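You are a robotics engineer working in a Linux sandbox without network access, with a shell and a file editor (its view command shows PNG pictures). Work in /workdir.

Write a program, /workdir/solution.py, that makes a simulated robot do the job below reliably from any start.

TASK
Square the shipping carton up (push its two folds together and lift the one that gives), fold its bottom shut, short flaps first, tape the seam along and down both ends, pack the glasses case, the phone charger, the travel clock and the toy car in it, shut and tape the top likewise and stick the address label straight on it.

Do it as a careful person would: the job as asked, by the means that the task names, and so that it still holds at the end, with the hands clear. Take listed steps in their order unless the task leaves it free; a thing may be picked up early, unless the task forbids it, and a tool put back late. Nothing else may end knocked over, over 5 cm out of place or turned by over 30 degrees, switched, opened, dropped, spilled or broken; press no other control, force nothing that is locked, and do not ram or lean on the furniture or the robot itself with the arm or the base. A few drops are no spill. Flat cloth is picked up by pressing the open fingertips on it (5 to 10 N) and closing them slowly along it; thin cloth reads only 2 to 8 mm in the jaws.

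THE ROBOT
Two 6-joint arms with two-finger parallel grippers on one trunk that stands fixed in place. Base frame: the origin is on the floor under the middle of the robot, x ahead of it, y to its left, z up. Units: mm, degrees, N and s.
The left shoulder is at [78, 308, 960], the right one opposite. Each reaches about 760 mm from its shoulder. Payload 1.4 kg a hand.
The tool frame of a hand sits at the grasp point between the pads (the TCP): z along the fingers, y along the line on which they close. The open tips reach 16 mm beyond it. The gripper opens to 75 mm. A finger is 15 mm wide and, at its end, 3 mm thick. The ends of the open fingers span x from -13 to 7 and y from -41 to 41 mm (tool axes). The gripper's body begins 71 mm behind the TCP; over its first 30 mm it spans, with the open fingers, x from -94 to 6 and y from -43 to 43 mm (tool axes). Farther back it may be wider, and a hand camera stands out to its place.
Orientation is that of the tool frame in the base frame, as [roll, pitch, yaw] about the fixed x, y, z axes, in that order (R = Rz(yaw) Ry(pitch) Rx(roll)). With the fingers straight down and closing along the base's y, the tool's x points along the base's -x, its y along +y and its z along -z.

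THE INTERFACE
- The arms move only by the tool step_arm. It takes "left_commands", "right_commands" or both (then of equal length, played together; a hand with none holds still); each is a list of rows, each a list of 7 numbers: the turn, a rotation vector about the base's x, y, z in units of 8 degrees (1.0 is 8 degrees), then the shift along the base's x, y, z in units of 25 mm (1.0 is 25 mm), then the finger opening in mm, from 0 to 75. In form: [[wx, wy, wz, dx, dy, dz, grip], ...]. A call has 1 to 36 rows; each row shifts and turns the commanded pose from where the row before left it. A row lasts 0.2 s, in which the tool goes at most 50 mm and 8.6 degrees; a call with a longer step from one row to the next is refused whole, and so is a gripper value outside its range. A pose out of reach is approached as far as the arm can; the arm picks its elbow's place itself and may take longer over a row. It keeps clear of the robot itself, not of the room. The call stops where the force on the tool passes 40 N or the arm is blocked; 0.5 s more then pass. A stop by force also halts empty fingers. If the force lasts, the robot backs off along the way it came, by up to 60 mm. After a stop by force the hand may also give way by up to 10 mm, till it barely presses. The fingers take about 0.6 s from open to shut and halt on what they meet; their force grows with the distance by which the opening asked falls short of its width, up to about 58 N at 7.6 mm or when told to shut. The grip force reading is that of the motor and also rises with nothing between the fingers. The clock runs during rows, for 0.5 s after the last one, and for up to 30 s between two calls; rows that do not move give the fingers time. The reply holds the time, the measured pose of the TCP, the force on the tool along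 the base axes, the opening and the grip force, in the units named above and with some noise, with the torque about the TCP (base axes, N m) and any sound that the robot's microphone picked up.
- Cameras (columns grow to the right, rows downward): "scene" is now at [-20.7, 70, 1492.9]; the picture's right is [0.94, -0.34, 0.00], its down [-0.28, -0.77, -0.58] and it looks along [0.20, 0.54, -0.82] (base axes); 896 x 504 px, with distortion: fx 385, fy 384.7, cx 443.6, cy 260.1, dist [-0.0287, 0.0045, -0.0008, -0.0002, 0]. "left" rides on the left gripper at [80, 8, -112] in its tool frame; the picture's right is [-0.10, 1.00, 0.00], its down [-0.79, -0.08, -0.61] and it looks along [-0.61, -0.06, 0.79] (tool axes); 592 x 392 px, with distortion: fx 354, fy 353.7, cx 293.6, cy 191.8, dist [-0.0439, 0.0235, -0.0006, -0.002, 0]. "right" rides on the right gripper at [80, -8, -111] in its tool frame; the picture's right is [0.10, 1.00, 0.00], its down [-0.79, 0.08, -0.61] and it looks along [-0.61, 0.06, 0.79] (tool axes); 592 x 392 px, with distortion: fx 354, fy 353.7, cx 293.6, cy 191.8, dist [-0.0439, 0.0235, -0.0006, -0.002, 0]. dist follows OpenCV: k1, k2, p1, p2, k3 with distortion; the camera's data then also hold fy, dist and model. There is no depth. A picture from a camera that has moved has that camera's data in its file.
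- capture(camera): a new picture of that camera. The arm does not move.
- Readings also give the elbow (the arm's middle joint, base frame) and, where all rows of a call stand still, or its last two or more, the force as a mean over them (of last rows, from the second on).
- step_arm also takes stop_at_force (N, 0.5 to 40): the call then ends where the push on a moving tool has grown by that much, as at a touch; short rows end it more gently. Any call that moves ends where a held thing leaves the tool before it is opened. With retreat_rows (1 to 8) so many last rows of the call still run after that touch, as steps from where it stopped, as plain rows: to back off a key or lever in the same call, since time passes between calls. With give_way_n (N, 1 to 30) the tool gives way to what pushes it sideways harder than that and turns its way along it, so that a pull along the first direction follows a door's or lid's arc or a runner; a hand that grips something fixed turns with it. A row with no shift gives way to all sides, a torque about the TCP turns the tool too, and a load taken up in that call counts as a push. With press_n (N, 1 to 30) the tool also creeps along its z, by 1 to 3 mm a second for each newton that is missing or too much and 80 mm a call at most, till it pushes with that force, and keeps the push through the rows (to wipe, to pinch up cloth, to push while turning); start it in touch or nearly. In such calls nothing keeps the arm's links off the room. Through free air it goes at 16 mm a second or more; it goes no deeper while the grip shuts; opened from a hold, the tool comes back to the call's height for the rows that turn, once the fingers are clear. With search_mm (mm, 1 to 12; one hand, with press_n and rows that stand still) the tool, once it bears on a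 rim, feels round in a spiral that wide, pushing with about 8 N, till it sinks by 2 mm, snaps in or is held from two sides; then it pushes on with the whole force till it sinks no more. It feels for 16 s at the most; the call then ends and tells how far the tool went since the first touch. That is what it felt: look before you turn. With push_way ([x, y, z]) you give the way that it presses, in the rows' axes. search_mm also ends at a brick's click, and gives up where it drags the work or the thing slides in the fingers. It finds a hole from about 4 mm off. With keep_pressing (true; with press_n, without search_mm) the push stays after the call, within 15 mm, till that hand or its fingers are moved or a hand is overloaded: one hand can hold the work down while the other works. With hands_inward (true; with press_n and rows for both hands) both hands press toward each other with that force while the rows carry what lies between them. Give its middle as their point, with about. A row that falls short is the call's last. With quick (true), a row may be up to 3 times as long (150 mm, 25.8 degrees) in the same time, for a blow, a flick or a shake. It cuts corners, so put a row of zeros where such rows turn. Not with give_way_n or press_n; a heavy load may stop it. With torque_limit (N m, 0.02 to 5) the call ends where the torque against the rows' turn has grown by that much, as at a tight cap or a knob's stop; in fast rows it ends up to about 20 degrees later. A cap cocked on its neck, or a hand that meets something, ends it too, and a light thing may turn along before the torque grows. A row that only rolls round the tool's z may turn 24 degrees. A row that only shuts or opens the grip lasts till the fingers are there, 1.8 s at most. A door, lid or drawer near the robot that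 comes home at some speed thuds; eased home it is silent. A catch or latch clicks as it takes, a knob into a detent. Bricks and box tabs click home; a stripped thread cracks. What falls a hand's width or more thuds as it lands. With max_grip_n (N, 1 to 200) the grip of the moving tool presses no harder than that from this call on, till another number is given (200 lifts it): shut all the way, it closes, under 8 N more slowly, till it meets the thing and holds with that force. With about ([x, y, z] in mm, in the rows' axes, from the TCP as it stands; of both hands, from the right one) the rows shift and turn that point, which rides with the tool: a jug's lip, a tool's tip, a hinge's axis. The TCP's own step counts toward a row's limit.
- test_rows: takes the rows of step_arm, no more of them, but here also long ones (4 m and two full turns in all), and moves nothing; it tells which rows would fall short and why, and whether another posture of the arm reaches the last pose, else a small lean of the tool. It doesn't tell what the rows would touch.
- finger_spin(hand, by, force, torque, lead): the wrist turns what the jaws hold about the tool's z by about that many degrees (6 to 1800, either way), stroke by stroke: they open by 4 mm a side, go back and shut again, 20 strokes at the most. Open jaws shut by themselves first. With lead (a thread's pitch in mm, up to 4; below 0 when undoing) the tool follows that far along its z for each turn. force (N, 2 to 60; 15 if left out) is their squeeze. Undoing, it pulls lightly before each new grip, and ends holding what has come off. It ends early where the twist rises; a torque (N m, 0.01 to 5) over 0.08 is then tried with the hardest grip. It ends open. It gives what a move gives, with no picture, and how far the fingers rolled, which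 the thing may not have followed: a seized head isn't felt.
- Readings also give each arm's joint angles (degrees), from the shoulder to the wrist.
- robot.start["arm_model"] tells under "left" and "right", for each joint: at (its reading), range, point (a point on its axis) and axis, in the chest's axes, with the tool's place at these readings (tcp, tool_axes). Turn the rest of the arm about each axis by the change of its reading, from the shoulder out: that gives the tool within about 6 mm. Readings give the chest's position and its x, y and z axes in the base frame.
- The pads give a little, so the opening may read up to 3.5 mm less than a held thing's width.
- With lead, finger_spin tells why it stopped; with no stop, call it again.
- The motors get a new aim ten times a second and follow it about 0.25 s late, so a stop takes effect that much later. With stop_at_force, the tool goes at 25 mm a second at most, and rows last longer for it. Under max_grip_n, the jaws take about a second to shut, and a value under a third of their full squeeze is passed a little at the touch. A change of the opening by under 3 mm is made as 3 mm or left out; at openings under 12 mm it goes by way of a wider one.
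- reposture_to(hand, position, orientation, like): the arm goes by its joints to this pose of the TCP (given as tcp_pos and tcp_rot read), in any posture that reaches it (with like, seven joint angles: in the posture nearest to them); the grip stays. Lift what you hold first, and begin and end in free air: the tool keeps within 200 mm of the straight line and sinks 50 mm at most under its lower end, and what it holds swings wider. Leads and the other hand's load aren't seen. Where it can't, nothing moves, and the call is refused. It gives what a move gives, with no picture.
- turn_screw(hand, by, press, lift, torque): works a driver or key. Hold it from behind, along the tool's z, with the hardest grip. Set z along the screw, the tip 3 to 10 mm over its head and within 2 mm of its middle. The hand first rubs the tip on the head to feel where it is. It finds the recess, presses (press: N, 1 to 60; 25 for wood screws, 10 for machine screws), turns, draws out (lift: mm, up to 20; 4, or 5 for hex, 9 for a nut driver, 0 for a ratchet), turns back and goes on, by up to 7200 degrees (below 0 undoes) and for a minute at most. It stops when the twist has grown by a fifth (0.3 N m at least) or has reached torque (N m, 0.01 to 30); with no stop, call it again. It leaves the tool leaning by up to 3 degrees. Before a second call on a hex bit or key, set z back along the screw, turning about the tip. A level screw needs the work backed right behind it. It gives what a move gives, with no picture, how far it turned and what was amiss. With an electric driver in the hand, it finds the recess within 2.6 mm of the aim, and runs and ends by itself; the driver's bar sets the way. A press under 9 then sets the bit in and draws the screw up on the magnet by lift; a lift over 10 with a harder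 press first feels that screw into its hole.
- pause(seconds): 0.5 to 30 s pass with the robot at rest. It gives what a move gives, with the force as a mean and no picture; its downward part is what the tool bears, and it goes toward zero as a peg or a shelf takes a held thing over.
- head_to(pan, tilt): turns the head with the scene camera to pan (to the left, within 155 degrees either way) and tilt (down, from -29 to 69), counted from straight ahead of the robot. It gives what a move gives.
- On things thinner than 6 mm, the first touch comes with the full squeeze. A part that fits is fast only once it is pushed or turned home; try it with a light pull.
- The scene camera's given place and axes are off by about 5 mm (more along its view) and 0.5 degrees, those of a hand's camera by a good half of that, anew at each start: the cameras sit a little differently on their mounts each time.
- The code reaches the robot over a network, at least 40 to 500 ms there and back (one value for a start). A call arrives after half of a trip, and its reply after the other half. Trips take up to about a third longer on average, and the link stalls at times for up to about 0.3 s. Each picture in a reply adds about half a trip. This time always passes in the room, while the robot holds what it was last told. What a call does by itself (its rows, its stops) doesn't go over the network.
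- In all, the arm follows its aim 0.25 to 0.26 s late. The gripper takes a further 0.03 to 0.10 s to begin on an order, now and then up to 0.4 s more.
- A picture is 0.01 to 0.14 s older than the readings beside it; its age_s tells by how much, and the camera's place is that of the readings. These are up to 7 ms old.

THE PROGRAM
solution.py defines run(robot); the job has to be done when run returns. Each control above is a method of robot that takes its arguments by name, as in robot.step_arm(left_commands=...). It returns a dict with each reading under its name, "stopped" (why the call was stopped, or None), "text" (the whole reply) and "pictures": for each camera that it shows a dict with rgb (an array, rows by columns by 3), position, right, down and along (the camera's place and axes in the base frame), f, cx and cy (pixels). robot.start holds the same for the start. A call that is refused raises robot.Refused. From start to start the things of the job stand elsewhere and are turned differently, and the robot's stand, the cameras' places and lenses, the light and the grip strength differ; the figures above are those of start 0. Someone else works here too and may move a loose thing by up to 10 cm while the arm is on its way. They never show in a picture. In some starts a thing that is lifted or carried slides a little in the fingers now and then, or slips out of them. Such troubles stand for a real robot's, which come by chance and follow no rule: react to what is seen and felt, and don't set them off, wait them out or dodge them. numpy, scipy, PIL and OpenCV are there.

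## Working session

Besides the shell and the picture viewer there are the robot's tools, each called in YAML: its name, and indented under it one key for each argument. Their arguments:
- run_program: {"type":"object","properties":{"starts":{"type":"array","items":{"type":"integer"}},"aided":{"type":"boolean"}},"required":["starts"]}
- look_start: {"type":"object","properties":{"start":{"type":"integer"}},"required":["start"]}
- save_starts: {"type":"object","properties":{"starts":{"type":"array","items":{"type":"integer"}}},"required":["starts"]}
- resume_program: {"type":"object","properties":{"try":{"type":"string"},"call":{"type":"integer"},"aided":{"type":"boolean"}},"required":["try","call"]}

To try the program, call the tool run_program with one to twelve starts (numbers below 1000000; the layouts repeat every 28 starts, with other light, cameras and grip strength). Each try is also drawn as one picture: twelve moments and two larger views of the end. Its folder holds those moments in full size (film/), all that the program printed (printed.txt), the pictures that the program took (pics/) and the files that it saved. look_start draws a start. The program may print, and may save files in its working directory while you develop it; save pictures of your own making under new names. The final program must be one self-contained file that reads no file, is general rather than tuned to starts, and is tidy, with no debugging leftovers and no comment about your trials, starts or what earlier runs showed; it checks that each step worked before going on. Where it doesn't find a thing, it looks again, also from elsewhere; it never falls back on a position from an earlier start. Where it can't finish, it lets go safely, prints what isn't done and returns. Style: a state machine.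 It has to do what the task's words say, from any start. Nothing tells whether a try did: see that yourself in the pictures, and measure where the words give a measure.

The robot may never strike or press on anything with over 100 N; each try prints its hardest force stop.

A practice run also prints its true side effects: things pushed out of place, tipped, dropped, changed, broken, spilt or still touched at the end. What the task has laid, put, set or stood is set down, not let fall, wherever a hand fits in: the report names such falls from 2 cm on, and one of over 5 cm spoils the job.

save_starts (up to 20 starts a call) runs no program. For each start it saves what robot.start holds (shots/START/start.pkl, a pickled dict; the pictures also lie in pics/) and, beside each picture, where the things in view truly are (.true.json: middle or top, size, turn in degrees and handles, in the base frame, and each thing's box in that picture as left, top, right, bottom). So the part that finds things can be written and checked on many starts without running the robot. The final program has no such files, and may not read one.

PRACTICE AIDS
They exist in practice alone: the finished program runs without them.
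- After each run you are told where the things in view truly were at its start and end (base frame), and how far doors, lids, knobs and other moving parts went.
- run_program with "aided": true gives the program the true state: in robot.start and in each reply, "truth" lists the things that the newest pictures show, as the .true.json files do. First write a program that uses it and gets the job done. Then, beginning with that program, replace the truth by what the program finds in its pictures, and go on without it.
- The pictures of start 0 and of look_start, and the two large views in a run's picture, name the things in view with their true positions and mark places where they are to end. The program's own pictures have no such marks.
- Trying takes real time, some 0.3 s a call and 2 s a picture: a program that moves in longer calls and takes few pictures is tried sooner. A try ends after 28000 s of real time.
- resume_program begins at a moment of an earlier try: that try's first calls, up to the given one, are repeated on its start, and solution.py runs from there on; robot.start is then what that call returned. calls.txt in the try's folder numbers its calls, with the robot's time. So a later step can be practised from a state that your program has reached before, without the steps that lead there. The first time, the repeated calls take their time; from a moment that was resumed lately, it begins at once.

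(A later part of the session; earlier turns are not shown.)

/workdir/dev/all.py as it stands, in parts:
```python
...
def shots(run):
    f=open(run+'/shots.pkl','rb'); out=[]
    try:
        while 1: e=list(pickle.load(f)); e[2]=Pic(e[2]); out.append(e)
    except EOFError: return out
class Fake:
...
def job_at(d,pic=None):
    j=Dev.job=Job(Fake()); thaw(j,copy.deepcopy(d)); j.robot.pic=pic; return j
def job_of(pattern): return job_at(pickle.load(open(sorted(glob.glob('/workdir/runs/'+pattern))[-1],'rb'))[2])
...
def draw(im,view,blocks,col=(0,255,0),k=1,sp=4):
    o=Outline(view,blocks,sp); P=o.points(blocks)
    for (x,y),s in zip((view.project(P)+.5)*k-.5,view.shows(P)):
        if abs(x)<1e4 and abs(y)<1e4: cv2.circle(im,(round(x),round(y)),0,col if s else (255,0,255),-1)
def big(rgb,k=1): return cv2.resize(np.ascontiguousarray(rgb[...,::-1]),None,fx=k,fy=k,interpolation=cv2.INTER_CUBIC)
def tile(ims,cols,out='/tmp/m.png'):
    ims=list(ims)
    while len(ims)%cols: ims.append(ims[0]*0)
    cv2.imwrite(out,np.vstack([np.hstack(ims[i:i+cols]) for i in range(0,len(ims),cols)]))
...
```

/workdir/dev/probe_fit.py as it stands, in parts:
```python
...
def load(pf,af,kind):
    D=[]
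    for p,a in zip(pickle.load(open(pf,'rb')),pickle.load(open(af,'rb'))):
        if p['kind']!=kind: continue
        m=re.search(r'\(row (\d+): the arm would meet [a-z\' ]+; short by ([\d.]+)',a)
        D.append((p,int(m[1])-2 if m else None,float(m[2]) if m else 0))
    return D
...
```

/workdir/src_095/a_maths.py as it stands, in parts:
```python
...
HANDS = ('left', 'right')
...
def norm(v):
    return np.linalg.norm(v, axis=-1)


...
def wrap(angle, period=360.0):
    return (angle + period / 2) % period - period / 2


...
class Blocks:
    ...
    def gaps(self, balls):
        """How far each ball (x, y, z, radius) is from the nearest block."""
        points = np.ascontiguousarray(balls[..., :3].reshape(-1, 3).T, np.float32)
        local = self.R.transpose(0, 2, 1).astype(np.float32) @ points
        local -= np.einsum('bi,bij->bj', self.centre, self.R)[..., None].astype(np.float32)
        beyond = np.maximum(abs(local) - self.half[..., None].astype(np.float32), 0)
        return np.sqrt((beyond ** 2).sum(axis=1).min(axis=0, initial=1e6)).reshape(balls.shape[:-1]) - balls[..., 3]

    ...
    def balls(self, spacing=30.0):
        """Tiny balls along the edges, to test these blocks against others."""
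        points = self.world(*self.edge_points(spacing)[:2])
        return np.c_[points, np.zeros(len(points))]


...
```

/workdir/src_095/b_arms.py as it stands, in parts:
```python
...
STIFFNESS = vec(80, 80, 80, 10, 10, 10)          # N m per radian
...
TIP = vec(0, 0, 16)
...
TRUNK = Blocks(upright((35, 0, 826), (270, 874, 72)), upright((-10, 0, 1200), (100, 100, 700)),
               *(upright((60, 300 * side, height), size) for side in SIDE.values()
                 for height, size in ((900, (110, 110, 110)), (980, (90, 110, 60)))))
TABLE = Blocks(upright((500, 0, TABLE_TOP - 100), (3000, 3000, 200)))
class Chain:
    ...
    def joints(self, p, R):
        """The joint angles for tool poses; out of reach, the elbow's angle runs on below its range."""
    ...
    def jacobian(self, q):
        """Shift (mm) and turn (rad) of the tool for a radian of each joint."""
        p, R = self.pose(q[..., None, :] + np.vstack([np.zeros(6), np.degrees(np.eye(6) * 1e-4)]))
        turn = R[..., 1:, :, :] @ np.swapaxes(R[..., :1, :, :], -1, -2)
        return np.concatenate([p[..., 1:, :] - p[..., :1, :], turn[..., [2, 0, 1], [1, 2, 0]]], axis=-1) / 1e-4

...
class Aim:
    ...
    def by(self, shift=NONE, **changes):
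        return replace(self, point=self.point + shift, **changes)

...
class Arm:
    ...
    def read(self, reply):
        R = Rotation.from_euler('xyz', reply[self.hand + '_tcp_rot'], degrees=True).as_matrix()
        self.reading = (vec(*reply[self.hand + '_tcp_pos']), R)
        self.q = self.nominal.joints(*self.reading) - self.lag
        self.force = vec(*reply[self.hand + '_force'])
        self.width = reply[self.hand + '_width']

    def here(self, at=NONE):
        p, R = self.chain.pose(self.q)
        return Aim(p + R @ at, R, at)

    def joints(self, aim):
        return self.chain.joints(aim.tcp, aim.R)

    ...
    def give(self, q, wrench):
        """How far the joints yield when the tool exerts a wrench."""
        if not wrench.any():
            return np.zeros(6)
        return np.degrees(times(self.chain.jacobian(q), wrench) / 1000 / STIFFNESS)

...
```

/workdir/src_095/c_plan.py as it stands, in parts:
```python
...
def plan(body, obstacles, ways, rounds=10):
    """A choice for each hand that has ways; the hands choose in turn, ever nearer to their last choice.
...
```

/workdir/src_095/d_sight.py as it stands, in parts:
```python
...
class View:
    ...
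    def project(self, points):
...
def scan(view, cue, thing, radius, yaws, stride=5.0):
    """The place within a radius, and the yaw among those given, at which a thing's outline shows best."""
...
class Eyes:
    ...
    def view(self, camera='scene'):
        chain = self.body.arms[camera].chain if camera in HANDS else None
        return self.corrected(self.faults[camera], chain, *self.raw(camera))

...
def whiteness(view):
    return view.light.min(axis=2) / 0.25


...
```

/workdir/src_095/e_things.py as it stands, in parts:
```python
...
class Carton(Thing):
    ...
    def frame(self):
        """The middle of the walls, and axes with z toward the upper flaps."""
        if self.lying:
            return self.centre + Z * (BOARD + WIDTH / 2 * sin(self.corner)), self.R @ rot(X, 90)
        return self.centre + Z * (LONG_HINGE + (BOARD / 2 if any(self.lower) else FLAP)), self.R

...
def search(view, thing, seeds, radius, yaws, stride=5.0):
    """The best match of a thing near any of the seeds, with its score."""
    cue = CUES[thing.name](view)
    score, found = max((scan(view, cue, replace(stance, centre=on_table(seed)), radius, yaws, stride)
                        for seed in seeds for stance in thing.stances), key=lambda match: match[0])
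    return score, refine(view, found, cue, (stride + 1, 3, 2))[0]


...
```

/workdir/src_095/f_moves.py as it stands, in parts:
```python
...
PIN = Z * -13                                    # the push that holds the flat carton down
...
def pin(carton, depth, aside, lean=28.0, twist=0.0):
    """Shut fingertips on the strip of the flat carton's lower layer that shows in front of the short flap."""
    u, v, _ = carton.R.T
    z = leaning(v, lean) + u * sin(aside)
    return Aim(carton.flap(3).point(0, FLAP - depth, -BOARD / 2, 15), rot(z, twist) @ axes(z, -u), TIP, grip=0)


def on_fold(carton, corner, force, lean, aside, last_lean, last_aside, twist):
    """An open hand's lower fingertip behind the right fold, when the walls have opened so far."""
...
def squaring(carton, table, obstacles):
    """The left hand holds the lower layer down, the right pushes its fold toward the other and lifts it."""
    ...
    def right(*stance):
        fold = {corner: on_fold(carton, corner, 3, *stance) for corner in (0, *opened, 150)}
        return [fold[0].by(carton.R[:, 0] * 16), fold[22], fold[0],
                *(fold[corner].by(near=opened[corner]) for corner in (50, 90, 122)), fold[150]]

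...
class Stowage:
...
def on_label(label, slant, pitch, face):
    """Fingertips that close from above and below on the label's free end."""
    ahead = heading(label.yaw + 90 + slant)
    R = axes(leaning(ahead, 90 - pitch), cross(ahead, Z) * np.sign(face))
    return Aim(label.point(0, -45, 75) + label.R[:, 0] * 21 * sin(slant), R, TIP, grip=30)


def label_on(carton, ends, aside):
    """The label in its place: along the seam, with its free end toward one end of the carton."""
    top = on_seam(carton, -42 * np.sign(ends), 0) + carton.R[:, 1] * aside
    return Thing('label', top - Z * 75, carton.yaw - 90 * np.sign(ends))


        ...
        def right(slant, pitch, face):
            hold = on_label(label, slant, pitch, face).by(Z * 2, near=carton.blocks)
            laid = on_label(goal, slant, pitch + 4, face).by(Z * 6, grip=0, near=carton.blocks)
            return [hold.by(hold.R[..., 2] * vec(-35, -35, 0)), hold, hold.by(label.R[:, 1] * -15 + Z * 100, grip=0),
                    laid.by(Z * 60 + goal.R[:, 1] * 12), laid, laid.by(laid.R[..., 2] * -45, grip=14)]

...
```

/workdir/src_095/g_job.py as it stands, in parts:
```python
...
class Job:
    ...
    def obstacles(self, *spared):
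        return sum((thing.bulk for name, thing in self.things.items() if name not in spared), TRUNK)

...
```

```bash
cd /workdir && grep -h ">> 95\|>> 73\|>> 106" runs/095_start66/log.txt | cut -c1-600; cat > /tmp/a.py <<'E'
exec(open('/workdir/dev/all.py').read())
for f in ('s0073*','s0084*','s0095*'):
    j=job_of('095_start66/'+f); L,R=j.body.left,j.body.right
    bl,br=L.balls(L.q),R.balls(R.q)
    G=norm(bl[:,None,:3]-br[None,:,:3])-bl[:,None,3]-br[None,:,3]
    idx=np.dstack(np.unravel_index(np.argsort(G,axis=None)[:6],G.shape))[0]
    print(f,L.q,R.q,L.width,R.width,[(int(a),int(b),round(G[a,b])) for a,b in idx])
j=job_of('095_start66/s0092*'); c=j.things['carton']
ch=j.plan(squaring(c,j.things['table'],j.obstacles('carton')))
(aside, lean, twist), stance = (x.numbers for x in ch.values())
before, beside = pin(c, -14, aside), on_fold(c, 0, 0, *stance).by(c.R[:,0] * 16)
L,R=j.body.left,j.body.right
ql,qr=L.joints(before.by(Z*25)),R.joints(beside.by(Z*25))
bl,br=L.balls(ql,0),R.balls(qr,75)
G=norm(bl[:,None,:3]-br[None,:,:3])-bl[:,None,3]-br[None,:,3]
idx=np.dstack(np.unravel_index(np.argsort(G,axis=None)[:6],G.shape))[0]
print(ql,qr,[(int(a),int(b),round(G[a,b])) for a,b in idx])
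E
python3 /tmp/a.py
```

```text
  >> 73 left hand out of reach, approached as far as the arm can: row 18 (row 18: the arm would meet the other arm; short by 32.0 mm and 3.0 degrees) right hand out of reach, approached as far as the arm can: row 18 (row 18: the arm would meet the other arm; short by 29.0 mm and 3.0 degrees)
  >> 95 right hand out of reach, approached as far as the arm can: row 18 (row 18: the arm would meet the other arm; short by 26.0 mm and 3.0 degrees)
  >> 106 right hand out of reach, approached as far as the arm can: row 18 (row 18: the arm would meet the other arm; short by 26.0 mm and 3.0 degrees)
s0073* [ 59.1  49.3  69.2  48.6 122.1  18.5] [ 10.9  66.7  33.4  59.   60.4 -29.1] 0.0 74.4 [(30, 36, 31), (31, 36, 35), (32, 36, 52), (30, 37, 58), (31, 37, 79), (26, 36, 80)]
s0084* [ 61.6  51.9  70.2  47.4 123.8  18.8] [ 11.4  64.7  36.5  57.1  60.9 -28.6] 0.0 74.4 [(31, 36, 46), (30, 36, 56), (32, 36, 56), (30, 37, 56), (31, 37, 63), (32, 37, 75)]
s0095* [ 61.6  51.3  70.9  47.  123.6  19. ] [ 11.5  65.8  35.7  57.5  61.  -28.9] 0.0 74.4 [(31, 36, 43), (30, 36, 50), (30, 37, 53), (32, 36, 55), (31, 37, 63), (32, 37, 75)]
  plan l 18/14 [19 47  8] r 13/7 [ 18  35  35  13 -22]
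[ 64.8  55.9  69.8  47.1 125.5  19.8] [ 12.8  75.1  30.4  59.   58.  -31.6] [(30, 37, 28), (31, 37, 32), (31, 36, 37), (32, 36, 46), (30, 36, 47), (32, 37, 50)]
```

View /workdir/runs/095_start66/film.png

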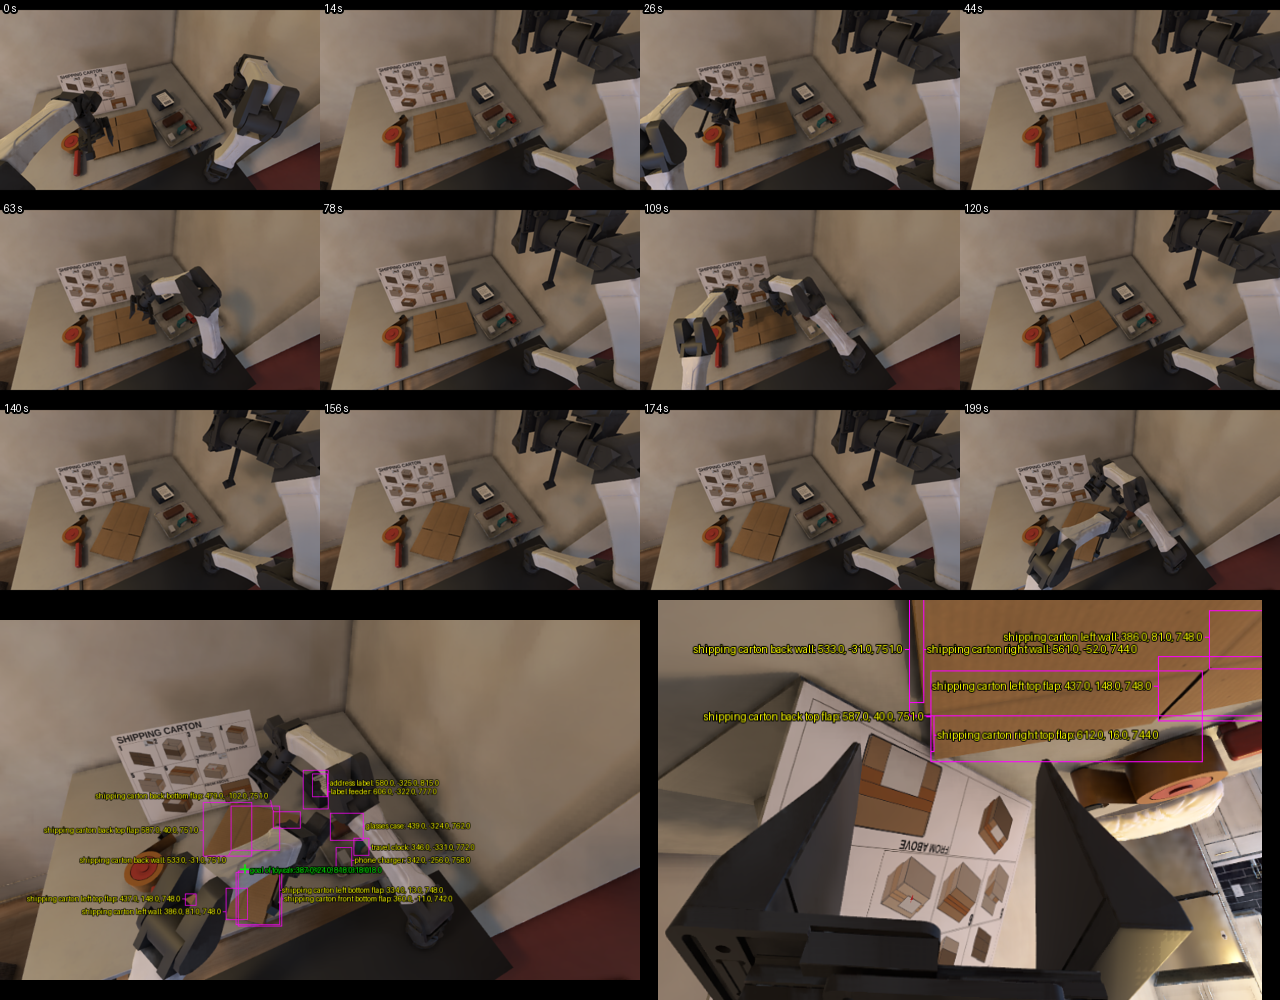

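```bash
cd /workdir && sed -n '/== square_up 53/,$p' runs/095_start69/log.txt | grep -v "reco \|back \|restate" | cut -c1-330 | head -60
```

```text
== square_up 53 t 99.4 cpu 12.7
  plan l 18/12 [ 20  38 -10] r 15/13 [ 18 -10  48 -14  -1]
  >> 59 stopped in row 7 (left hand): the force on the tool passed its limit at 42 N (the readings are from after the stop); the commanded pose is now the measured one
59 feel l 0,0,0 p0 w0 r 0,0,0 p0 w75 
SETBACK the arm was stopped (stopped in row 7 (left hand): the force on the tool passed its limit at 42 N (the readings are from after the stop); the commanded pose is now the measured one) ['square_up', 'g', 'feel', 'go']
== recover 59 t 116.4 cpu 13.8
  seen 67 (384 33 -125.5) L c2 [0 0 0 0] -> (384 34 -125.4) L c2 [0 0 0 0] 0.95  
== square_up 67 t 131.1 cpu 14.2
  plan l 18/12 [ 20  38 -10] r 16/14 [ 18 -10  48 -14  -1]
  >> 74 stopped in row 7 (left hand): the force on the tool passed its limit at 44 N (the readings are from after the stop); the commanded pose is now the measured one
74 feel l 0,0,0 p0 w0 r 0,0,0 p0 w75 
SETBACK the arm was stopped (stopped in row 7 (left hand): the force on the tool passed its limit at 44 N (the readings are from after the stop); the commanded pose is now the measured one) ['square_up', 'g', 'feel', 'go']
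== recover 74 t 145.3 cpu 15.2
  seen 82 (384 34 -125.4) L c2 [0 0 0 0] -> (384 34 -125.4) L c2 [0 0 0 0] 0.96  
== square_up 82 t 160.1 cpu 15.5
  plan l 18/12 [ 20  38 -10] r 16/14 [ 18 -10  48 -14  -1]
89 feel l -11,2,2 p4 w0 r -4,-3,4 p4 w75 
  feel [-0.4, 2.0]
90 squa l 4,-3,4 p0 w0 r 2,1,3 p0 w75 
91 squa r 2,1,2 p0 w75 
96 hold l 1,-3,1 p0 w0 
101 hold l 0,3,1 p13 w0 
102 swin r 1,-4,-1 p4 w75 
103 swin r 0,-4,0 p1 w75 
104 squa r 1,-1,1 p0 w75 
105 squa l -1,2,1 p0 w0 
106 hold l -2,1,-2 p0 w0 
111 hold l -7,5,-3 p13 w0 
112 swin r 25,20,11 p4 w75 
SETBACK the finger has slipped off the fold ['square_up', 'swing']
== recover 112 t 212.8 cpu 16.7
  seen 121 (419 82 -125.4) L c78 [0 0 0 0] -> (387 116 -120.5) L c58 [0 0 0 0] 0.43  
  seen 121 (384 34 -125.4) L c2 [0 0 0 0] -> (430 43 -120.7) L c2 [0 0 0 0] 0.97  
== square_up 121 t 235.7 cpu 22.0
  plan l 25/25 [120   0   0   0 180] r 25/25 [120   0   0   0 180]
128 perf l -2,0,-3 p0 w0 r 0,-3,-1 p0 w0 
  seen 130 (406 50 -118.5) L c2 [0 0 0 0] -> (409 50 -118.5) L c2 [0 0 0 0] 1.00  
  seen 130 (430 43 -120.7) L c2 [0 0 0 0] -> (409 50 -118.5) L c2 [0 0 0 0] 1.00  
  plan l 17/12 [ 13  36 -12] r 25/25 [ 24  -1  35 -12   3]
  >> 134 stopped in row 7 (left hand): the force on the tool passed its limit at 44 N (the readings are from after the stop); the commanded pose is now the measured one
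134 feel l 0,0,0 p0 w0 r 0,0,0 p0 w75 
SETBACK the arm was stopped (stopped in row 7 (left hand): the force on the tool passed its limit at 44 N (the readings are from after the stop); the commanded pose is now the measured one) ['square_up', 'g', 'feel', 'go']
```

```bash
cd /workdir && sed -n '/== tip_over/,$p' runs/095_start72/log.txt | grep -v "reco \|back \|restate" | cut -c1-200 | head -40; echo; cat runs/095_*/log.txt | grep restate | awk '{print $3,$4,$5,$6,$7,$8}' | shuf | head -20;  cat runs/095_*/log.txt | grep -c restate; cat runs/095_*/calls.txt | grep -c reposture
```

```text
== tip_over 92 t 192.7 cpu 36.5
  plan l 18/11 [-11  -3   0 -11  14]
101 perf l 5,2,-4 p0 w40 rw=84 C=404,272,866/-75/90
  seen 104 (483 287 -72.8) S c90 [0 0 0 0] -> (472 290 -74.9) S c85 [0 0 0 0] 0.87 err [-7.  4.  1.] 0.1 
  seen 104 (483 287 -72.8) L c85 [0 0 0 0] -> (522 308 -76.6) L c93 [0 0 0 0] 0.45 err [ 119.   32. -124.] -1.6 
== fold_short_flaps 104 t 224.2 cpu 38.6
  plan l 25/25 [  0 -11   0   0   0]
110 perf l 0,0,-1 p0 w40 rw=80 C=367,236,866/-100/90
  seen 113 (423 217 -104.7) S c85 [0 0 0 0] -> (432 217 -100.2) S c81 [0 0 0 0] 0.89 err [-8.  6.  1.] -0.2 
  seen 113 (472 290 -74.9) S c85 [0 0 0 0] -> (435 268 -96.2) S c113 [0 0 0 0] 0.29 err [-6. 11.  1.] 3.8 
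SETBACK the carton is out of square ['fold_short_flaps']
== recover 113 t 273.6 cpu 95.5
  seen 121 (432 217 -100.2) S c81 [0 0 0 0] -> (432 217 -100.1) S c81 [0 0 0 0] 0.90 err [-8.  6.  1.] -0.1 
== fold_short_flaps 121 t 282.9 cpu 96.2
  plan l 25/25 [  0 -14   0   0   0] r 8/4 [ 1 43  0 -3  1]
126 perf l 0,1,-2 p0 w40 r 0,-1,0 p0 w40 rw=84 C=372,244,866/-99/90
  seen 128 (432 217 -100.1) S c90 [0 0 0 0] -> (439 231 -99.0) S c85 [0 0 0 0] 0.87 err [-7.  5.  1.] 0.0 
  seen 128 (432 217 -100.1) S c81 [0 0 0 0] -> (439 231 -99.0) S c85 [0 0 0 0] 0.87 err [-7.  5.  1.] 0.0 
SETBACK the carton is out of square ['fold_short_flaps']
== recover 128 t 337.9 cpu 127.7
  seen 136 (439 231 -99.0) S c85 [0 0 0 0] -> (439 231 -99.0) S c85 [0 0 0 0] 0.89 err [-8.  5.  1.] 0.0 
== fold_short_flaps 136 t 347.6 cpu 128.4
  plan l 25/25 [  0 -14   0   0   0] r 11/6 [ 3 40  0 -4  0]
141 perf l 0,2,-1 p0 w40 r -3,0,0 p0 w40 rw=85 C=373,247,866/-97/90
  seen 143 (439 231 -99.0) S c90 [0 0 0 0] -> (441 238 -97.0) S c87 [0 0 0 0] 0.89 err [-8.  5.  1.] -0.0 
  seen 143 (439 231 -99.0) S c85 [0 0 0 0] -> (441 238 -97.0) S c87 [0 0 0 0] 0.89 err [-8.  5.  1.] -0.0 
SETBACK the carton is out of square ['fold_short_flaps']
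== recover 143 t 399.5 cpu 159.3
  seen 151 (441 238 -97.0) S c87 [0 0 0 0] -> (441 238 -97.1) S c87 [0 0 0 0] 0.87 err [-8.  5.  1.] -0.1 
== fold_short_flaps 151 t 409.2 cpu 160.0
  plan l 25/25 [  0 -14   0   0   0] r 11/7 [ 3 41  0 -3 -1]
157 perf l 0,2,-3 p0 w40 r 0,0,-3 p0 w40 rw=81 C=373,261,866/-93/90
  seen 159 (441 238 -97.1) S c90 [0 0 0 0] -> (440 251 -92.7) S c82 [0 0 0 0] 0.89 err [-9.  4.  1.] 0.3 
  seen 159 (441 238 -97.1) S c87 [0 0 0 0] -> (440 251 -92.7) S c82 [0 0 0 0] 0.89 err [-9.  4.  1.] 0.3 
SETBACK the carton is out of square ['fold_short_flaps']

[ 0. -2. -0.] False 
[-1. 0. 2.] False  
[-2. -1. -1.] False  
[ 0. 0. -2.] False 
[ 1. 0. -2.] False 
[ 0. 1. -3.] False 
[-3. 4. 5.] False  
[ 0. 2. -1.] False 
[-0. -4. 0.] False  
[ 0. -2. 0.] False 
[ 2. -1. 6.] False 
[-2. -1. 2.] False  
[-2. -1. 0.] False  
[-1. -1. -2.] False  
[-0. 2. 0.] False  
[-0. -3. 0.] False  
[ 1. -2. -3.] False 
[-0. 1. -2.] False  
[ 1. -3. -1.] False 
[-2. -3. 0.] False  
104
479
```

```bash
cd /workdir && cat > /tmp/a.py <<'E'
exec(open('/workdir/dev/all.py').read())
for f in ('s0059*','s0074*','s0112*','s0134*'):
    try: j=job_of('095_start69/'+f)
    except Exception: continue
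    L,R=j.body.left,j.body.right
    bl=L.balls(L.q)
    g=TRUNK.gaps(bl); t=TABLE.gaps(bl); o=j.obstacles('carton').gaps(bl)
    print(f,L.q,L.force,R.force,L.here(TIP).point,'trunk',g.argmin(),g.min().round(),bl[g.argmin()],'table',t.argmin(),t.min().round(),'obs',o.argmin(),o.min().round(),np.linalg.svd(L.chain.jacobian(L.q)/(1000,1000,1000,1,1,1))[1]*100)
E
python3 /tmp/a.py; sed -n 55,60p runs/095_start69/calls.txt | cut -c1-300; grep -h "passed its limit" runs/09[45]*/log.txt | grep ">>" | cut -c1-150; ls runs/095_start69/film
```

```text
s0059* [  21.    13.1  163.4  -20.6   61.7 -103.4] [0.3 0.3 3.1] [ 1.4 -1.1  4. ] [295.3 164.5 744. ] trunk 22 19.0 [207.7 182.3 840.3  19. ] table 1 2.0 obs 22 19.0 [190.4 135.7  98.4  20.2  12.2   8.7]
s0074* [  20.9   13.   163.4  -20.6   62.4 -103.1] [-1.1  0.9  3.1] [ 1.8 -1.3  3.1] [296.8 167.4 743.9] trunk 22 20.0 [208.7 183.2 840.1  19. ] table 1 2.0 obs 22 20.0 [190.1 136.   98.6  20.2  12.2   8.7]
s0112* [ 21.1  20.8 163.4 -37.   60.8 -91.4] [-10.3   8.7  28.2] [-1.   0.1 -1.1] [320.5 152.9 741. ] trunk 22 39.0 [228.4 167.4 833.6  19. ] table 1 -2.0 obs 27 34.0 [190.8 137.4  96.1  20.3  13.    8.6]
55 107.4 s reposture_to
56 112.2 s step_arm
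57 113.3 s step_arm
58 113.7 s capture
59 116.4 s step_arm
60 117.5 s reposture_to
  >> 3 the right forearm leant on something, up to 15 N stopped in row 11 (right hand): the force on the tool passed its limit at 49 N (the readings a
  >> 8 stopped in row 7 (right hand): the force on the tool passed its limit at 40 N (the readings are from after the stop); the commanded pose is now
  >> 78 stopped in row 1 (left hand): the force on the tool passed its limit at 63 N (the readings are from after the stop); the commanded pose is now
  >> 243 stopped in row 14 (right hand): the force on the tool passed its limit at 44 N (the readings are from after the stop); the commanded pose is 
  >> 59 stopped in row 7 (left hand): the force on the tool passed its limit at 42 N (the readings are from after the stop); the commanded pose is now
  >> 74 stopped in row 7 (left hand): the force on the tool passed its limit at 44 N (the readings are from after the stop); the commanded pose is now
  >> 134 stopped in row 7 (left hand): the force on the tool passed its limit at 44 N (the readings are from after the stop); the commanded pose is no
00_0s.png
01_17s.png
02_41s.png
03_58s.png
04_84s.png
05_104s.png
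06_131s.png
07_150s.png
08_171s.png
09_204s.png
10_264s.png
11_292s.png
```

```bash
cd /workdir && cat > /tmp/a.py <<'E'
exec(open('/workdir/dev/all.py').read())
m=Fake.start['arm_model']
for h in HANDS: print([ (j.get('range') if isinstance(j,dict) else j) for j in (m[h]['joints'] if 'joints' in m[h] else m[h])])
Q=[]
for f in glob.glob('runs/09[145]_*/s0*.pkl'):
    n,name,d=pickle.load(open(f,'rb'))
    for h in HANDS: Q.append((d['arms'][h].q,f,h))
A=np.array([q for q,_,_ in Q]); print(A.min(0),A.max(0))
for q,f,h in sorted(Q,key=lambda x:-x[0][2])[:14]: print(q,f,h)
E
python3 /tmp/a.py; grep -B6 ">> 78 stopped" runs/094_start59/log.txt | cut -c1-150;  grep -B6 -h ">> 243 stopped in row 14" runs/09[45]*/log.txt | cut -c1-150; grep -l ">> 243 stopped in row 14" runs/09[45]*/log.txt
```

```text
['at', 'range', 'point', 'axis', 'slides', 'tcp', 'tool_axes']
['at', 'range', 'point', 'axis', 'slides', 'tcp', 'tool_axes']
[ -59.4  -44.1   33.4  -78.    15.1 -109.9] [ 82.   74.2 167.   87.2 166.3 109.4]
[   4.7   21.2  167.   -78.    47.6 -106.1] runs/094_start57/s0686_smooth_label.pkl right
[ 40.1 -39.8 165.9 -11.9 107.7  47.5] runs/094_start59/s0306_recover.pkl left
[  20.9   13.   163.4  -20.6   62.4 -103.1] runs/095_start69/s0074_recover.pkl left
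[  21.    13.1  163.4  -20.6   61.7 -103.4] runs/095_start69/s0059_recover.pkl left
[ 21.1  20.8 163.4 -37.   60.8 -91.4] runs/095_start69/s0112_recover.pkl left
[ 33.7  23.  158.8 -42.5  89.7 -70.7] runs/094_start59/s0078_recover.pkl left
[-27.9  18.2 154.7 -39.   26.7  47.1] runs/094_start53/s0624_smooth_label.pkl right
[ 32.6 -12.3 153.7 -31.2  88.1  37.7] runs/095_start68/s0192_recover.pkl left
[ 77.   -6.  151.3  52.7 156.  -14.2] runs/094_start63/s0842_recover.pkl left
[ 77.9  -4.3 150.6  53.  155.8 -13.3] runs/094_start63/s0804_recover.pkl left
[ 78.4  -4.4 150.4  54.5 155.7 -12.4] runs/094_start63/s0762_recover.pkl left
[-59.3   3.9 146.7  -6.4  57.3 -47.2] runs/091_start44/s0239_recover.pkl left
[ -33.5   20.9  146.4  -59.1   34.9 -108.2] runs/095_start68/s0749_stick_label.pkl right
[-56.7   1.8 144.2   1.3  59.3 -44.8] runs/091_start44/s0793_recover.pkl left
67 swin r 20,25,15 p4 w75 
68 swin r 4,7,4 p1 w75 
69 squa r -1,2,1 p0 w75 
70 squa l -2,0,1 p0 w0 
71 hold l -1,2,0 p0 w0 
76 hold l -11,5,-4 p0 w0 
  >> 78 stopped in row 1 (left hand): the force on the tool passed its limit at 63 N (the readings are from after the stop); the commanded pose is now
SETBACK the arm was stopped (stopped in row 2 (left hand): the held thing left the tool; the commanded pose is now the measured one) ['fold_short_flap
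== recover 234 t 531.9 cpu 124.0
236 reco r 1,7,3 p0 w46 lbf=163 rbf=145 rw=88 C=303,251,867/-79/90
238 back l -6,3,-8 p0 w19 lbf=162 rbf=158 rw=88 C=300,256,895/-77/89
  >> 239 stopped in row 4 (left hand): the held thing left the tool; the commanded pose is now the measured one
239 back r 0,0,0 p0 w46 lbf=162 rbf=146 rw=87 C=301,252,904/-77/91
  >> 243 stopped in row 14 (right hand): the force on the tool passed its limit at 44 N (the readings are from after the stop); the commanded pose is 
runs/094_start60/log.txt
```

```bash
cd /workdir && cat > /tmp/a.py <<'E'
exec(open('/workdir/dev/all.py').read())
m=Fake.start['arm_model']; print(m['left']['range'])
j=job_of('095_start69/s0053*'); c=j.things['carton']; L=j.body.left
ch=j.plan(squaring(c,j.things['table'],j.obstacles('carton')))
(aside, lean, twist), stance = (x.numbers for x in ch.values())
before=pin(c,-14,aside); print(L.chain.zero)
for a in (before.by(Z*25),before,before.by(-Z*5.7,push=-Z*4),pin(c,lean/4+2,aside,lean,twist).by(push=PIN)):
    q=L.joints(a); print(a.point,q,L.give(q,a.wrench))
    J=L.chain.jacobian(q)[:,:3]/1000; C=J.T@np.diag(1/STIFFNESS)@J; print(np.linalg.inv(C)/1000)
j=job_of('095_start69/s0112*'); L=j.body.left; print(L.q,L.joints(L.aim),L.bias,L.nominal.joints(*L.command))
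j=job_of('094_start59/s0078*'); L=j.body.left; print(L.q,L.joints(L.aim),L.bias,L.nominal.joints(*L.command))
E
python3 /tmp/a.py; cat runs/095_start69/settle.txt
```

```text
[[-148.0, 173.0], [-88.0, 118.0], [0.0, 0.0], [2.0, 175.0], [-88.0, 88.0], [2.0, 178.0], [-118.0, 118.0]]
  plan l 18/12 [ 20  38 -10] r 15/13 [ 18 -10  48 -14  -1]
[-0.1  0.5  0.1  1.   1.5 -0.5]
[304.  163.3 768.7] [  21.1    4.9  160.1   -8.9   62.5 -103.3] [0. 0. 0. 0. 0. 0.]
[[ 0.7 -0.4 -1.3]
 [-0.4  0.7  1.1]
 [-1.3  1.1  3.1]]
[304.  163.3 743.7] [  21.2   14.1  161.3  -19.2   62.5 -103.2] [0. 0. 0. 0. 0. 0.]
[[ 0.6 -0.4 -1.3]
 [-0.4  0.6  1.1]
 [-1.3  1.1  3.2]]
[304.  163.3 738. ] [  21.2   16.3  161.4  -21.6   62.5 -103.1] [0.  0.7 0.5 2.5 0.8 0.5]
[[ 0.6 -0.4 -1.2]
 [-0.4  0.6  1.1]
 [-1.2  1.1  3.2]]
[324.7 148.5 743.7] [ 21.4  21.2 163.2 -38.6  60.5 -91.9] [ 0.   2.6  1.7 10.5  2.7  1.8]
[[ 0.7 -0.5 -1.2]
 [-0.5  0.7  1. ]
 [-1.2  1.   2.3]]
[ 21.1  20.8 163.4 -37.   60.8 -91.4] [ 21.4  21.4 162.6 -38.3  60.6 -91.8] [-0.   0.  -0.1  0.4 -0.2 -0. ] [ 21.9  24.5 163.1 -30.   63.4 -90.1]
[ 33.7  23.  158.8 -42.5  89.7 -70.7] [ 33.7  23.  158.8 -42.5  89.7 -70.7] [0. 0. 0. 0. 0. 0.] [ 33.5  23.  158.8 -42.4  89.7 -70.7]
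57 square_up l3.7 r2.7 = 1.7 1.6
72 square_up l2.2 r2.6 l2.3 = 1.8 1.4
87 square_up l5.1 r2.9 = 0.9 1.5
95 square_up r2.8 r2.6 r1.2 r1.8 = 0.9
100 square_up l3.3 l1.4 l1.3 l1.1 = 1.5
110 square_up l2.4 l2.8 l3.1 l3.0 = 3.4
126 square_up r2.4 r2.1 = 1.9 1.3
132 square_up l3.0 = 0.3 1.9
```

```bash
cd /workdir && for s in 71 76; do sed -n '/== take_label/,$p' runs/095_start$s/log.txt | grep -v "reco \|back \|restate" | cut -c1-200 | head -32; echo; done; for s in 65 67 68 73 74 75; do sed -n '/== take_label/,$p' runs/095_start$s/log.txt | grep "plan r.* l \|set_\|label=" | cut -c1-130 | head -7; echo; done
```

```text
== take_label 605 t 1566.2 cpu 332.7
  plan r 25/19 [ 28   3  76 261]
  found 612 label 0.70 [ -1.7 -10.3] 1
  plan r 15/9 [-63  16   0] l 25/22 [ 24 -25 247]
615 take r 0,8,2 p0 w30 rw=87
620 set_ r 0,0,1 p0 w0 rw=87
621 take r 0,0,-8 p0 w0 rw=87
== stick_label 621 t 1594.8 cpu 333.9
  plan r 15/15 [-63  16   0] l 25/22 [ 24 -25 247]
629 stic r 1,1,12 p0 w0 rw=87
631 stic r 0,1,-1 p0 w0 rw=87
637 stic l -3,3,-1 p8 w0 rw=87
638 stic r -1,1,-7 p0 w14 rw=87
639 stic l 0,2,-6 p0 w0 rw=87
== smooth_label 639 t 1623.3 cpu 334.9
  seen 643 (598 95 -43.0) S c90 [90 90 90 90] -> (598 94 -43.1) S c90 [90 90 90 90] 0.94  
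  plan l 25/13 [ 15 -18 271]
655 perf l -1,0,-3 p0 w0 rw=87
  seen 657 (598 94 -43.1) S c90 [90 90 90 90] -> (598 94 -42.9) S c90 [90 90 90 90] 0.95  
== stop end 658 1686.2

== take_label 746 t 1672.5 cpu 393.2
  plan r 25/23 [  5  -1 288 232]
  found 750 label 0.74 [ 4.1 -3.2] 0
  plan r 17/16 [39 12  0] l 23/21 [ 20 -69 197]
754 take r 3,2,2 p0 w30 rw=87 C=521,-51,792/-65/90
759 set_ r 0,0,-1 p0 w0 rw=87 C=521,-51,792/-65/90 label=596,-296,821/-95/7
760 take r 0,-1,0 p0 w0 rw=87 C=521,-51,792/-65/90 label=577,-300,903/-95/26
== stick_label 760 t 1699.3 cpu 394.4
  plan r 17/17 [39 12  0] l 23/22 [ 19 -54 192]
767 stic r -1,2,2 p0 w0 rw=87 C=521,-51,792/-65/90 label=412,-70,870/-152/25
771 stic r 2,3,3 p0 w0 rw=87 C=521,-51,792/-65/90 label=413,-60,853/-151/9
SETBACK the label is not in the hand ['stick_label']
== recover 772 t 1714.4 cpu 395.5
  seen 780 (462 -95 -64.6) S c90 [90 90 90 90] -> (463 -95 -64.5) S c90 [90 90 90 90] 0.91 err [ 11. -11.   1.] 0.5 
== take_label 780 t 1727.1 cpu 395.9
  plan r 25/23 [  5   0 289 234]
  found 784 label 0.13 [11.5 -3.9] -18
  found 784 label 0.47 [-21.7 110.1] -232
  found 787 label 0.47 [ 40.9 107.3] -188
  plan r 25/23 [  9   1 309 225]
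  found 789 label 0.31 [-13.4  -8.1] -26
  found 789 label 0.41 [-40.3  87.9] 129
  found 791 label 0.66 [-70.7  45.1] -43
  plan r 25/23 [  3   4 302 231]
  found 797 label 0.18 [20.2  8.5] -0
  found 797 label 0.40 [ 49.1 -37.4] -0
  found 799 label 0.67 [-0.1 -0.2] 0
  plan r 25/23 [  3   4 302 231]
  found 802 label 0.18 [20.8  8.9] -0
  found 802 label 0.44 [ 49.2 -35.9] 180
  found 804 label 0.67 [-0.   0.1] -0
SETBACK the label is not to be seen ['take_label', 'look_closely']

  plan r 20/18 [19 13  0] l 25/25 [ 10 -47 200]
660 set_ r 0,-1,-1 p0 w0  C=538,118,792/-33/90 label=604,-231,820/-70/2
661 take r 0,-1,-1 p0 w0  C=538,118,792/-33/90 label=584,-238,901/-70/27
  plan r 20/20 [19 13  0] l 25/25 [ 10 -47 200]
667 stic r 0,-1,2 p0 w0  label=461,55,864/-122/20
668 stic r 3,-1,10 p0 w0  label=458,57,850/-123/2
673 stic r 1,-1,2 p0 w14  C=538,118,792/-34/90 label=458,57,847/-123/0

  plan r 19/18 [22 10  0] l 25/23 [ 20 -27 182]
677 set_ r -1,1,3 p0 w0  C=578,49,792/-47/90 label=741,-231,820/-79/3
678 take r 1,0,-1 p0 w0  C=578,49,792/-47/90 label=724,-236,899/-78/26
  plan r 19/19 [22 10  0] l 25/24 [ 19 -47 193]
685 stic r 1,2,6 p0 w0  C=578,49,792/-47/90 label=475,8,870/-135/27
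687 stic r 4,-3,4 p0 w0  C=578,49,792/-47/90 label=474,7,851/-136/5
692 stic r 2,-2,1 p0 w14  C=578,49,792/-47/90 label=473,8,847/-136/0

  plan r 18/17 [29 12  0] l 25/25 [ 10 -48 183]
748 set_ r 1,-2,3 p0 w0 rw=88 C=551,103,792/-38/90 label=555,-430,820/-96/4
749 take r 1,0,0 p0 w0 rw=88 C=551,103,792/-38/90 label=534,-429,899/-95/26
  plan r 18/18 [29 12  0] l 25/25 [  9 -43 190]
753 stic r -1,0,-2 p0 w0 rw=88 C=551,103,792/-38/90 label=459,42,867/-125/23
755 stic r 1,-1,3 p0 w0 rw=88 C=551,103,792/-38/90 label=456,47,852/-126/7
763 stic r 1,-1,-3 p0 w14 rw=88 C=551,103,792/-38/90 label=455,47,847/-126/0

  plan r 19/19 [17 11  0] l 25/25 [ 14 -38 195]
684 set_ r 0,1,0 p0 w0  C=555,97,792/-39/90 label=575,-423,820/-83/1
685 take r 1,-1,4 p0 w0  C=555,97,792/-39/90 label=556,-430,907/-83/26
  plan r 19/19 [17 11  0] l 25/25 [ 13 -44 205]
692 stic r 0,2,4 p0 w0  label=465,36,870/-127/27
694 stic r 1,-1,2 p0 w0  label=461,37,851/-127/5
699 stic r 1,0,-4 p0 w14  C=556,97,792/-39/90 label=461,38,846/-128/0

  plan r 17/16 [-37  11   0] l 25/22 [ 23 -35 245]
654 set_ r 1,0,4 p0 w0 rw=87 label=726,-244,821/-57/6
655 take r 0,2,-1 p0 w0 rw=87 label=708,-251,898/-57/26
  plan r 17/17 [-37  11   0] l 25/22 [ 23 -35 245]
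659 stic r 1,0,2 p0 w0 rw=87 label=539,-46,869/32/24
660 stic r 0,0,3 p0 w0 rw=87 label=545,-53,852/32/7
666 stic r 0,-1,1 p0 w14 rw=87 label=545,-54,848/33/0

  plan r 19/18 [19 11  0] l 25/25 [ 14 -40 204]
712 take r 3,0,6 p0 w29  label=748,-208,819/-81/0
715 set_ r -1,0,-3 p0 w0  label=749,-208,820/-81/2
716 take r -1,2,-6 p0 w0  label=729,-211,901/-80/26
  plan r 19/19 [19 11  0] l 25/25 [ 14 -40 207]
720 stic r -1,-1,-2 p0 w0  label=485,28,867/-130/24
725 stic r 0,0,2 p0 w0  label=481,35,851/-130/5
```

```bash
cd /workdir && cat > /tmp/a.py <<'E'
exec(open('/workdir/dev/all.py').read())
ims=[]
for run in sorted(glob.glob('runs/09[45]_*')):
    S=[e for e in shots(run) if 'find_label' in e[5]]
    out=[]
    for e in S[:3]:
        j=job_at(e[3],e[2]); c=j.things['carton']; view=j.eyes.view()
        score, label = scan(view, whiteness(view), label_on(c, 0, 0), 80, c.yaw + np.arange(45, 136, 2), 3)
        out.append('%d %s %.2f %s %.0f'%(e[0],e[6][:5],score,((label.centre-c.centre)@c.R)[:2].round(),wrap(label.yaw-c.yaw,90)))
        if run[-2:] in('71','76') or (run[-2:] in ('74','68','65') and e is S[0]):
            im=big(e[2]['rgb'],2); draw(im,view,label.blocks,k=2); p=view.project(c.frame[0]+Z*60)*2
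            ims.append(cv2.getRectSubPix(im,(420,330),tuple(map(float,p))))
    print(run,*out,sep=' | ')
tile(ims,3)
E
python3 /tmp/a.py
```

```text
runs/094_start53 | 616 stick 0.86 [ 38. -32.] 1 | 628 smoot 0.86 [ 52. -37.] -3 | 641 smoot 0.86 [ 52. -37.] -3
runs/094_start54 | 575 stick 0.86 [ 41. -25.] -1 | 585 smoot 0.86 [ 43. -29.] -3 | 597 smoot 0.86 [ 43. -29.] -3
runs/094_start55
runs/094_start56
runs/094_start57 | 682 stick 0.86 [ 41. -22.] -5 | 690 smoot 0.86 [ 40. -22.] -5 | 702 smoot 0.86 [ 42. -26.] -5
runs/094_start58 | 632 stick 0.86 [-34. -19.] 3 | 644 smoot 0.86 [-38. -19.] -3 | 656 smoot 0.86 [-38. -19.] -3
runs/094_start59 | 883 stick 0.71 [-38. -22.] 1 | 892 smoot 0.86 [-40. -29.] -5 | 906 smoot 0.86 [-37. -31.] -3
runs/094_start60
runs/094_start61 | 655 stick 0.68 [-33. -30.] 1 | 667 smoot 0.86 [-40. -36.] -3 | 682 smoot 0.86 [-38. -38.] -3
runs/094_start62 | 633 stick 0.82 [ 50. -18.] -17 | 644 smoot 0.86 [ 48. -21.] -29 | 658 smoot 0.86 [ 48. -21.] -29
runs/094_start63
runs/094_start64 | 663 stick 0.62 [-38. -31.] 1 | 675 smoot 0.86 [-44. -33.] -1 | 686 smoot 0.86 [-44. -33.] -1
runs/095_start65 | 669 stick 0.77 [-29. -15.] -3 | 680 smoot 0.86 [-32. -18.] -3 | 693 smoot 0.86 [-30. -20.] -1
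runs/095_start66
runs/095_start67 | 688 stick 0.60 [-37. -23.] -3 | 699 smoot 0.86 [-39. -29.] -1 | 713 smoot 0.86 [-41. -27.] -3
runs/095_start68 | 756 stick 0.72 [-39. -22.] 3 | 770 smoot 0.86 [-44. -26.] -1 | 783 smoot 0.86 [-44. -26.] -1
runs/095_start69
runs/095_start70
runs/095_start71 | 632 stick 0.42 [-48. -37.] 1 | 644 smoot 0.42 [-46. -39.] -3 | 658 smoot 0.42 [ 51. -59.] 3
runs/095_start72
runs/095_start73 | 695 stick 0.74 [-35. -24.] 1 | 706 smoot 0.86 [-37. -30.] -1 | 720 smoot 0.86 [-37. -30.] -1
runs/095_start74 | 661 stick 0.86 [ 40. -26.] 1 | 672 smoot 0.86 [ 42. -29.] -3 | 684 smoot 0.86 [ 39. -27.] -5
runs/095_start75 | 726 stick 0.79 [-34. -25.] -1 | 738 smoot 0.86 [-43. -29.] -1 | 751 smoot 0.86 [-42. -29.] -1
runs/095_start76 | 772 stick 0.29 [90. 43.] -27
```

View /tmp/m.png

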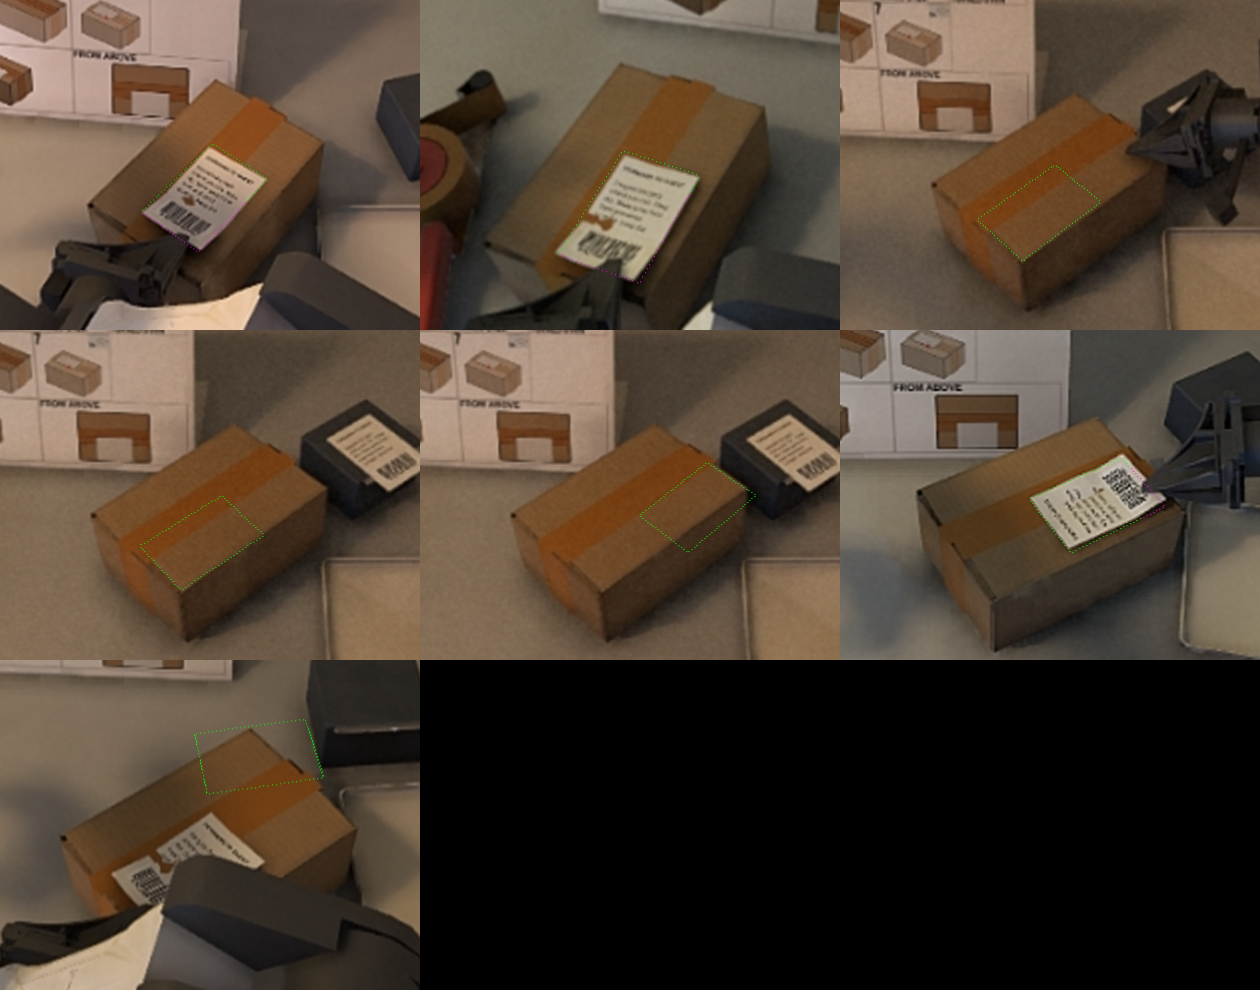

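```bash
cd /workdir && tail -9 runs/095_start71/settle.txt; cat > /tmp/a.py <<'E'
exec(open('/workdir/dev/all.py').read())
for run in sorted(glob.glob('runs/095_*')):
    f=sorted(glob.glob(run+'/s*_stick_label.pkl'))
    if not f: continue
    j=job_at(pickle.load(open(f[0],'rb'))[2]); label,st=j.label_hold
    S=shots(run); T=[t for e in S for t in e[4] or [] if t['name']=='address label'][0]
    e=[e for e in S if e[6]=='take_label' and e[1]=='right'][0]
    k=job_at(e[3],e[2]); view=k.eyes.view('right'); s0=search(view,k.things['label'],[k.things['label'].centre],21,k.things['label'].yaw+np.arange(-30,31,6),3)[1]
    hold=on_label(label,*st).by(Z*2)
    print(run[-2:],'sized',(label.centre+Z*75-T['centre'])@label.R,'flat',(s0.centre+Z*75-T['centre'])@label.R,st,j.body.right.joints(hold))
E
python3 /tmp/a.py | grep -v found;  grep "err" runs/095_start71/log.txt | tail -3
```

```text
596 tape l2.3 = 1.0
604 tidy_gun l2.5 = 1.5
611 take_label r2.9 r3.7 r3.5 r2.6 = 6.1
614 take_label r3.6 = 1.1
619 take_label r7.8 r4.5 r2.1 r1.2 = 1.4
627 stick_label r4.2 r3.5 r4.1 r3.2 = 2.7
630 stick_label r11.7 = 1.0
636 stick_label l2.6 l2.0 = 1.3
648 smooth_label l2.7 l2.1 l2.0 = 1.2
65 sized [ 15.5 -10.1   0.1] flat [ 15.5 -10.1   0. ] [18.8 12.8  0.1] [  -7.    49.7  134.7  -78.5   44.6 -100.5]
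67 sized [0.2 3.  6.3] flat [2.  4.3 0. ] [22.  10.5  0.1] [ -1.1  62.7  98.2 -59.3  55.9 -99.6]
68 sized [-2.  -3.2  4.7] flat [-1.1 -4.1  0. ] [29.  11.6  0.1] [ -32.    49.2  140.2  -81.5   36.5 -107.7]
71 sized [ 5.5 -1.7 14.5] flat [7.7 0.2 0. ] [-63.1  15.9  -0. ] [ 23.3  57.6  95.4 -38.3 130.1 105.4]
73 sized [-0.8 -2.5  6.5] flat [ 0.3 -3.9  0. ] [17.2 10.8  0. ] [ -29.8   50.1  134.9  -77.4   39.1 -103. ]
74 sized [5.9 0.2 6.3] flat [8.2 0.4 0. ] [-36.7  10.8  -0. ] [  1.4  59.8 106.2 -65.6  95.6  92.7]
75 sized [0.3 4.9 7.7] flat [-1.6  6.5  0. ] [19.3 10.7  0.1] [  4.   63.2  95.6 -56.5  66.9 -94.4]
76 sized [11.1 11.   6.7] flat [10.2 12.9  0. ] [39.1 11.5  0. ] [-11.8  51.  135.2 -78.6  46.9 -96.7]
  seen 563 (601 116 -127.9) S c90 [90 90 90 90] -> (632 95 -130.2) S c90 [90 90 90 90] 0.39 err [  62. -104.    1.] -87.2 
  seen 600 (583 95 -40.9) S c90 [90 90 90 90] -> (598 95 -43.0) S c90 [90 90 90 90] 0.91 err [4. 3. 1.] 2.0 
  seen 600 (583 95 -40.9) S c90 [90 90 90 90] -> (598 95 -43.0) S c90 [90 90 90 90] 0.91 err [4. 3. 1.] 2.0 
```

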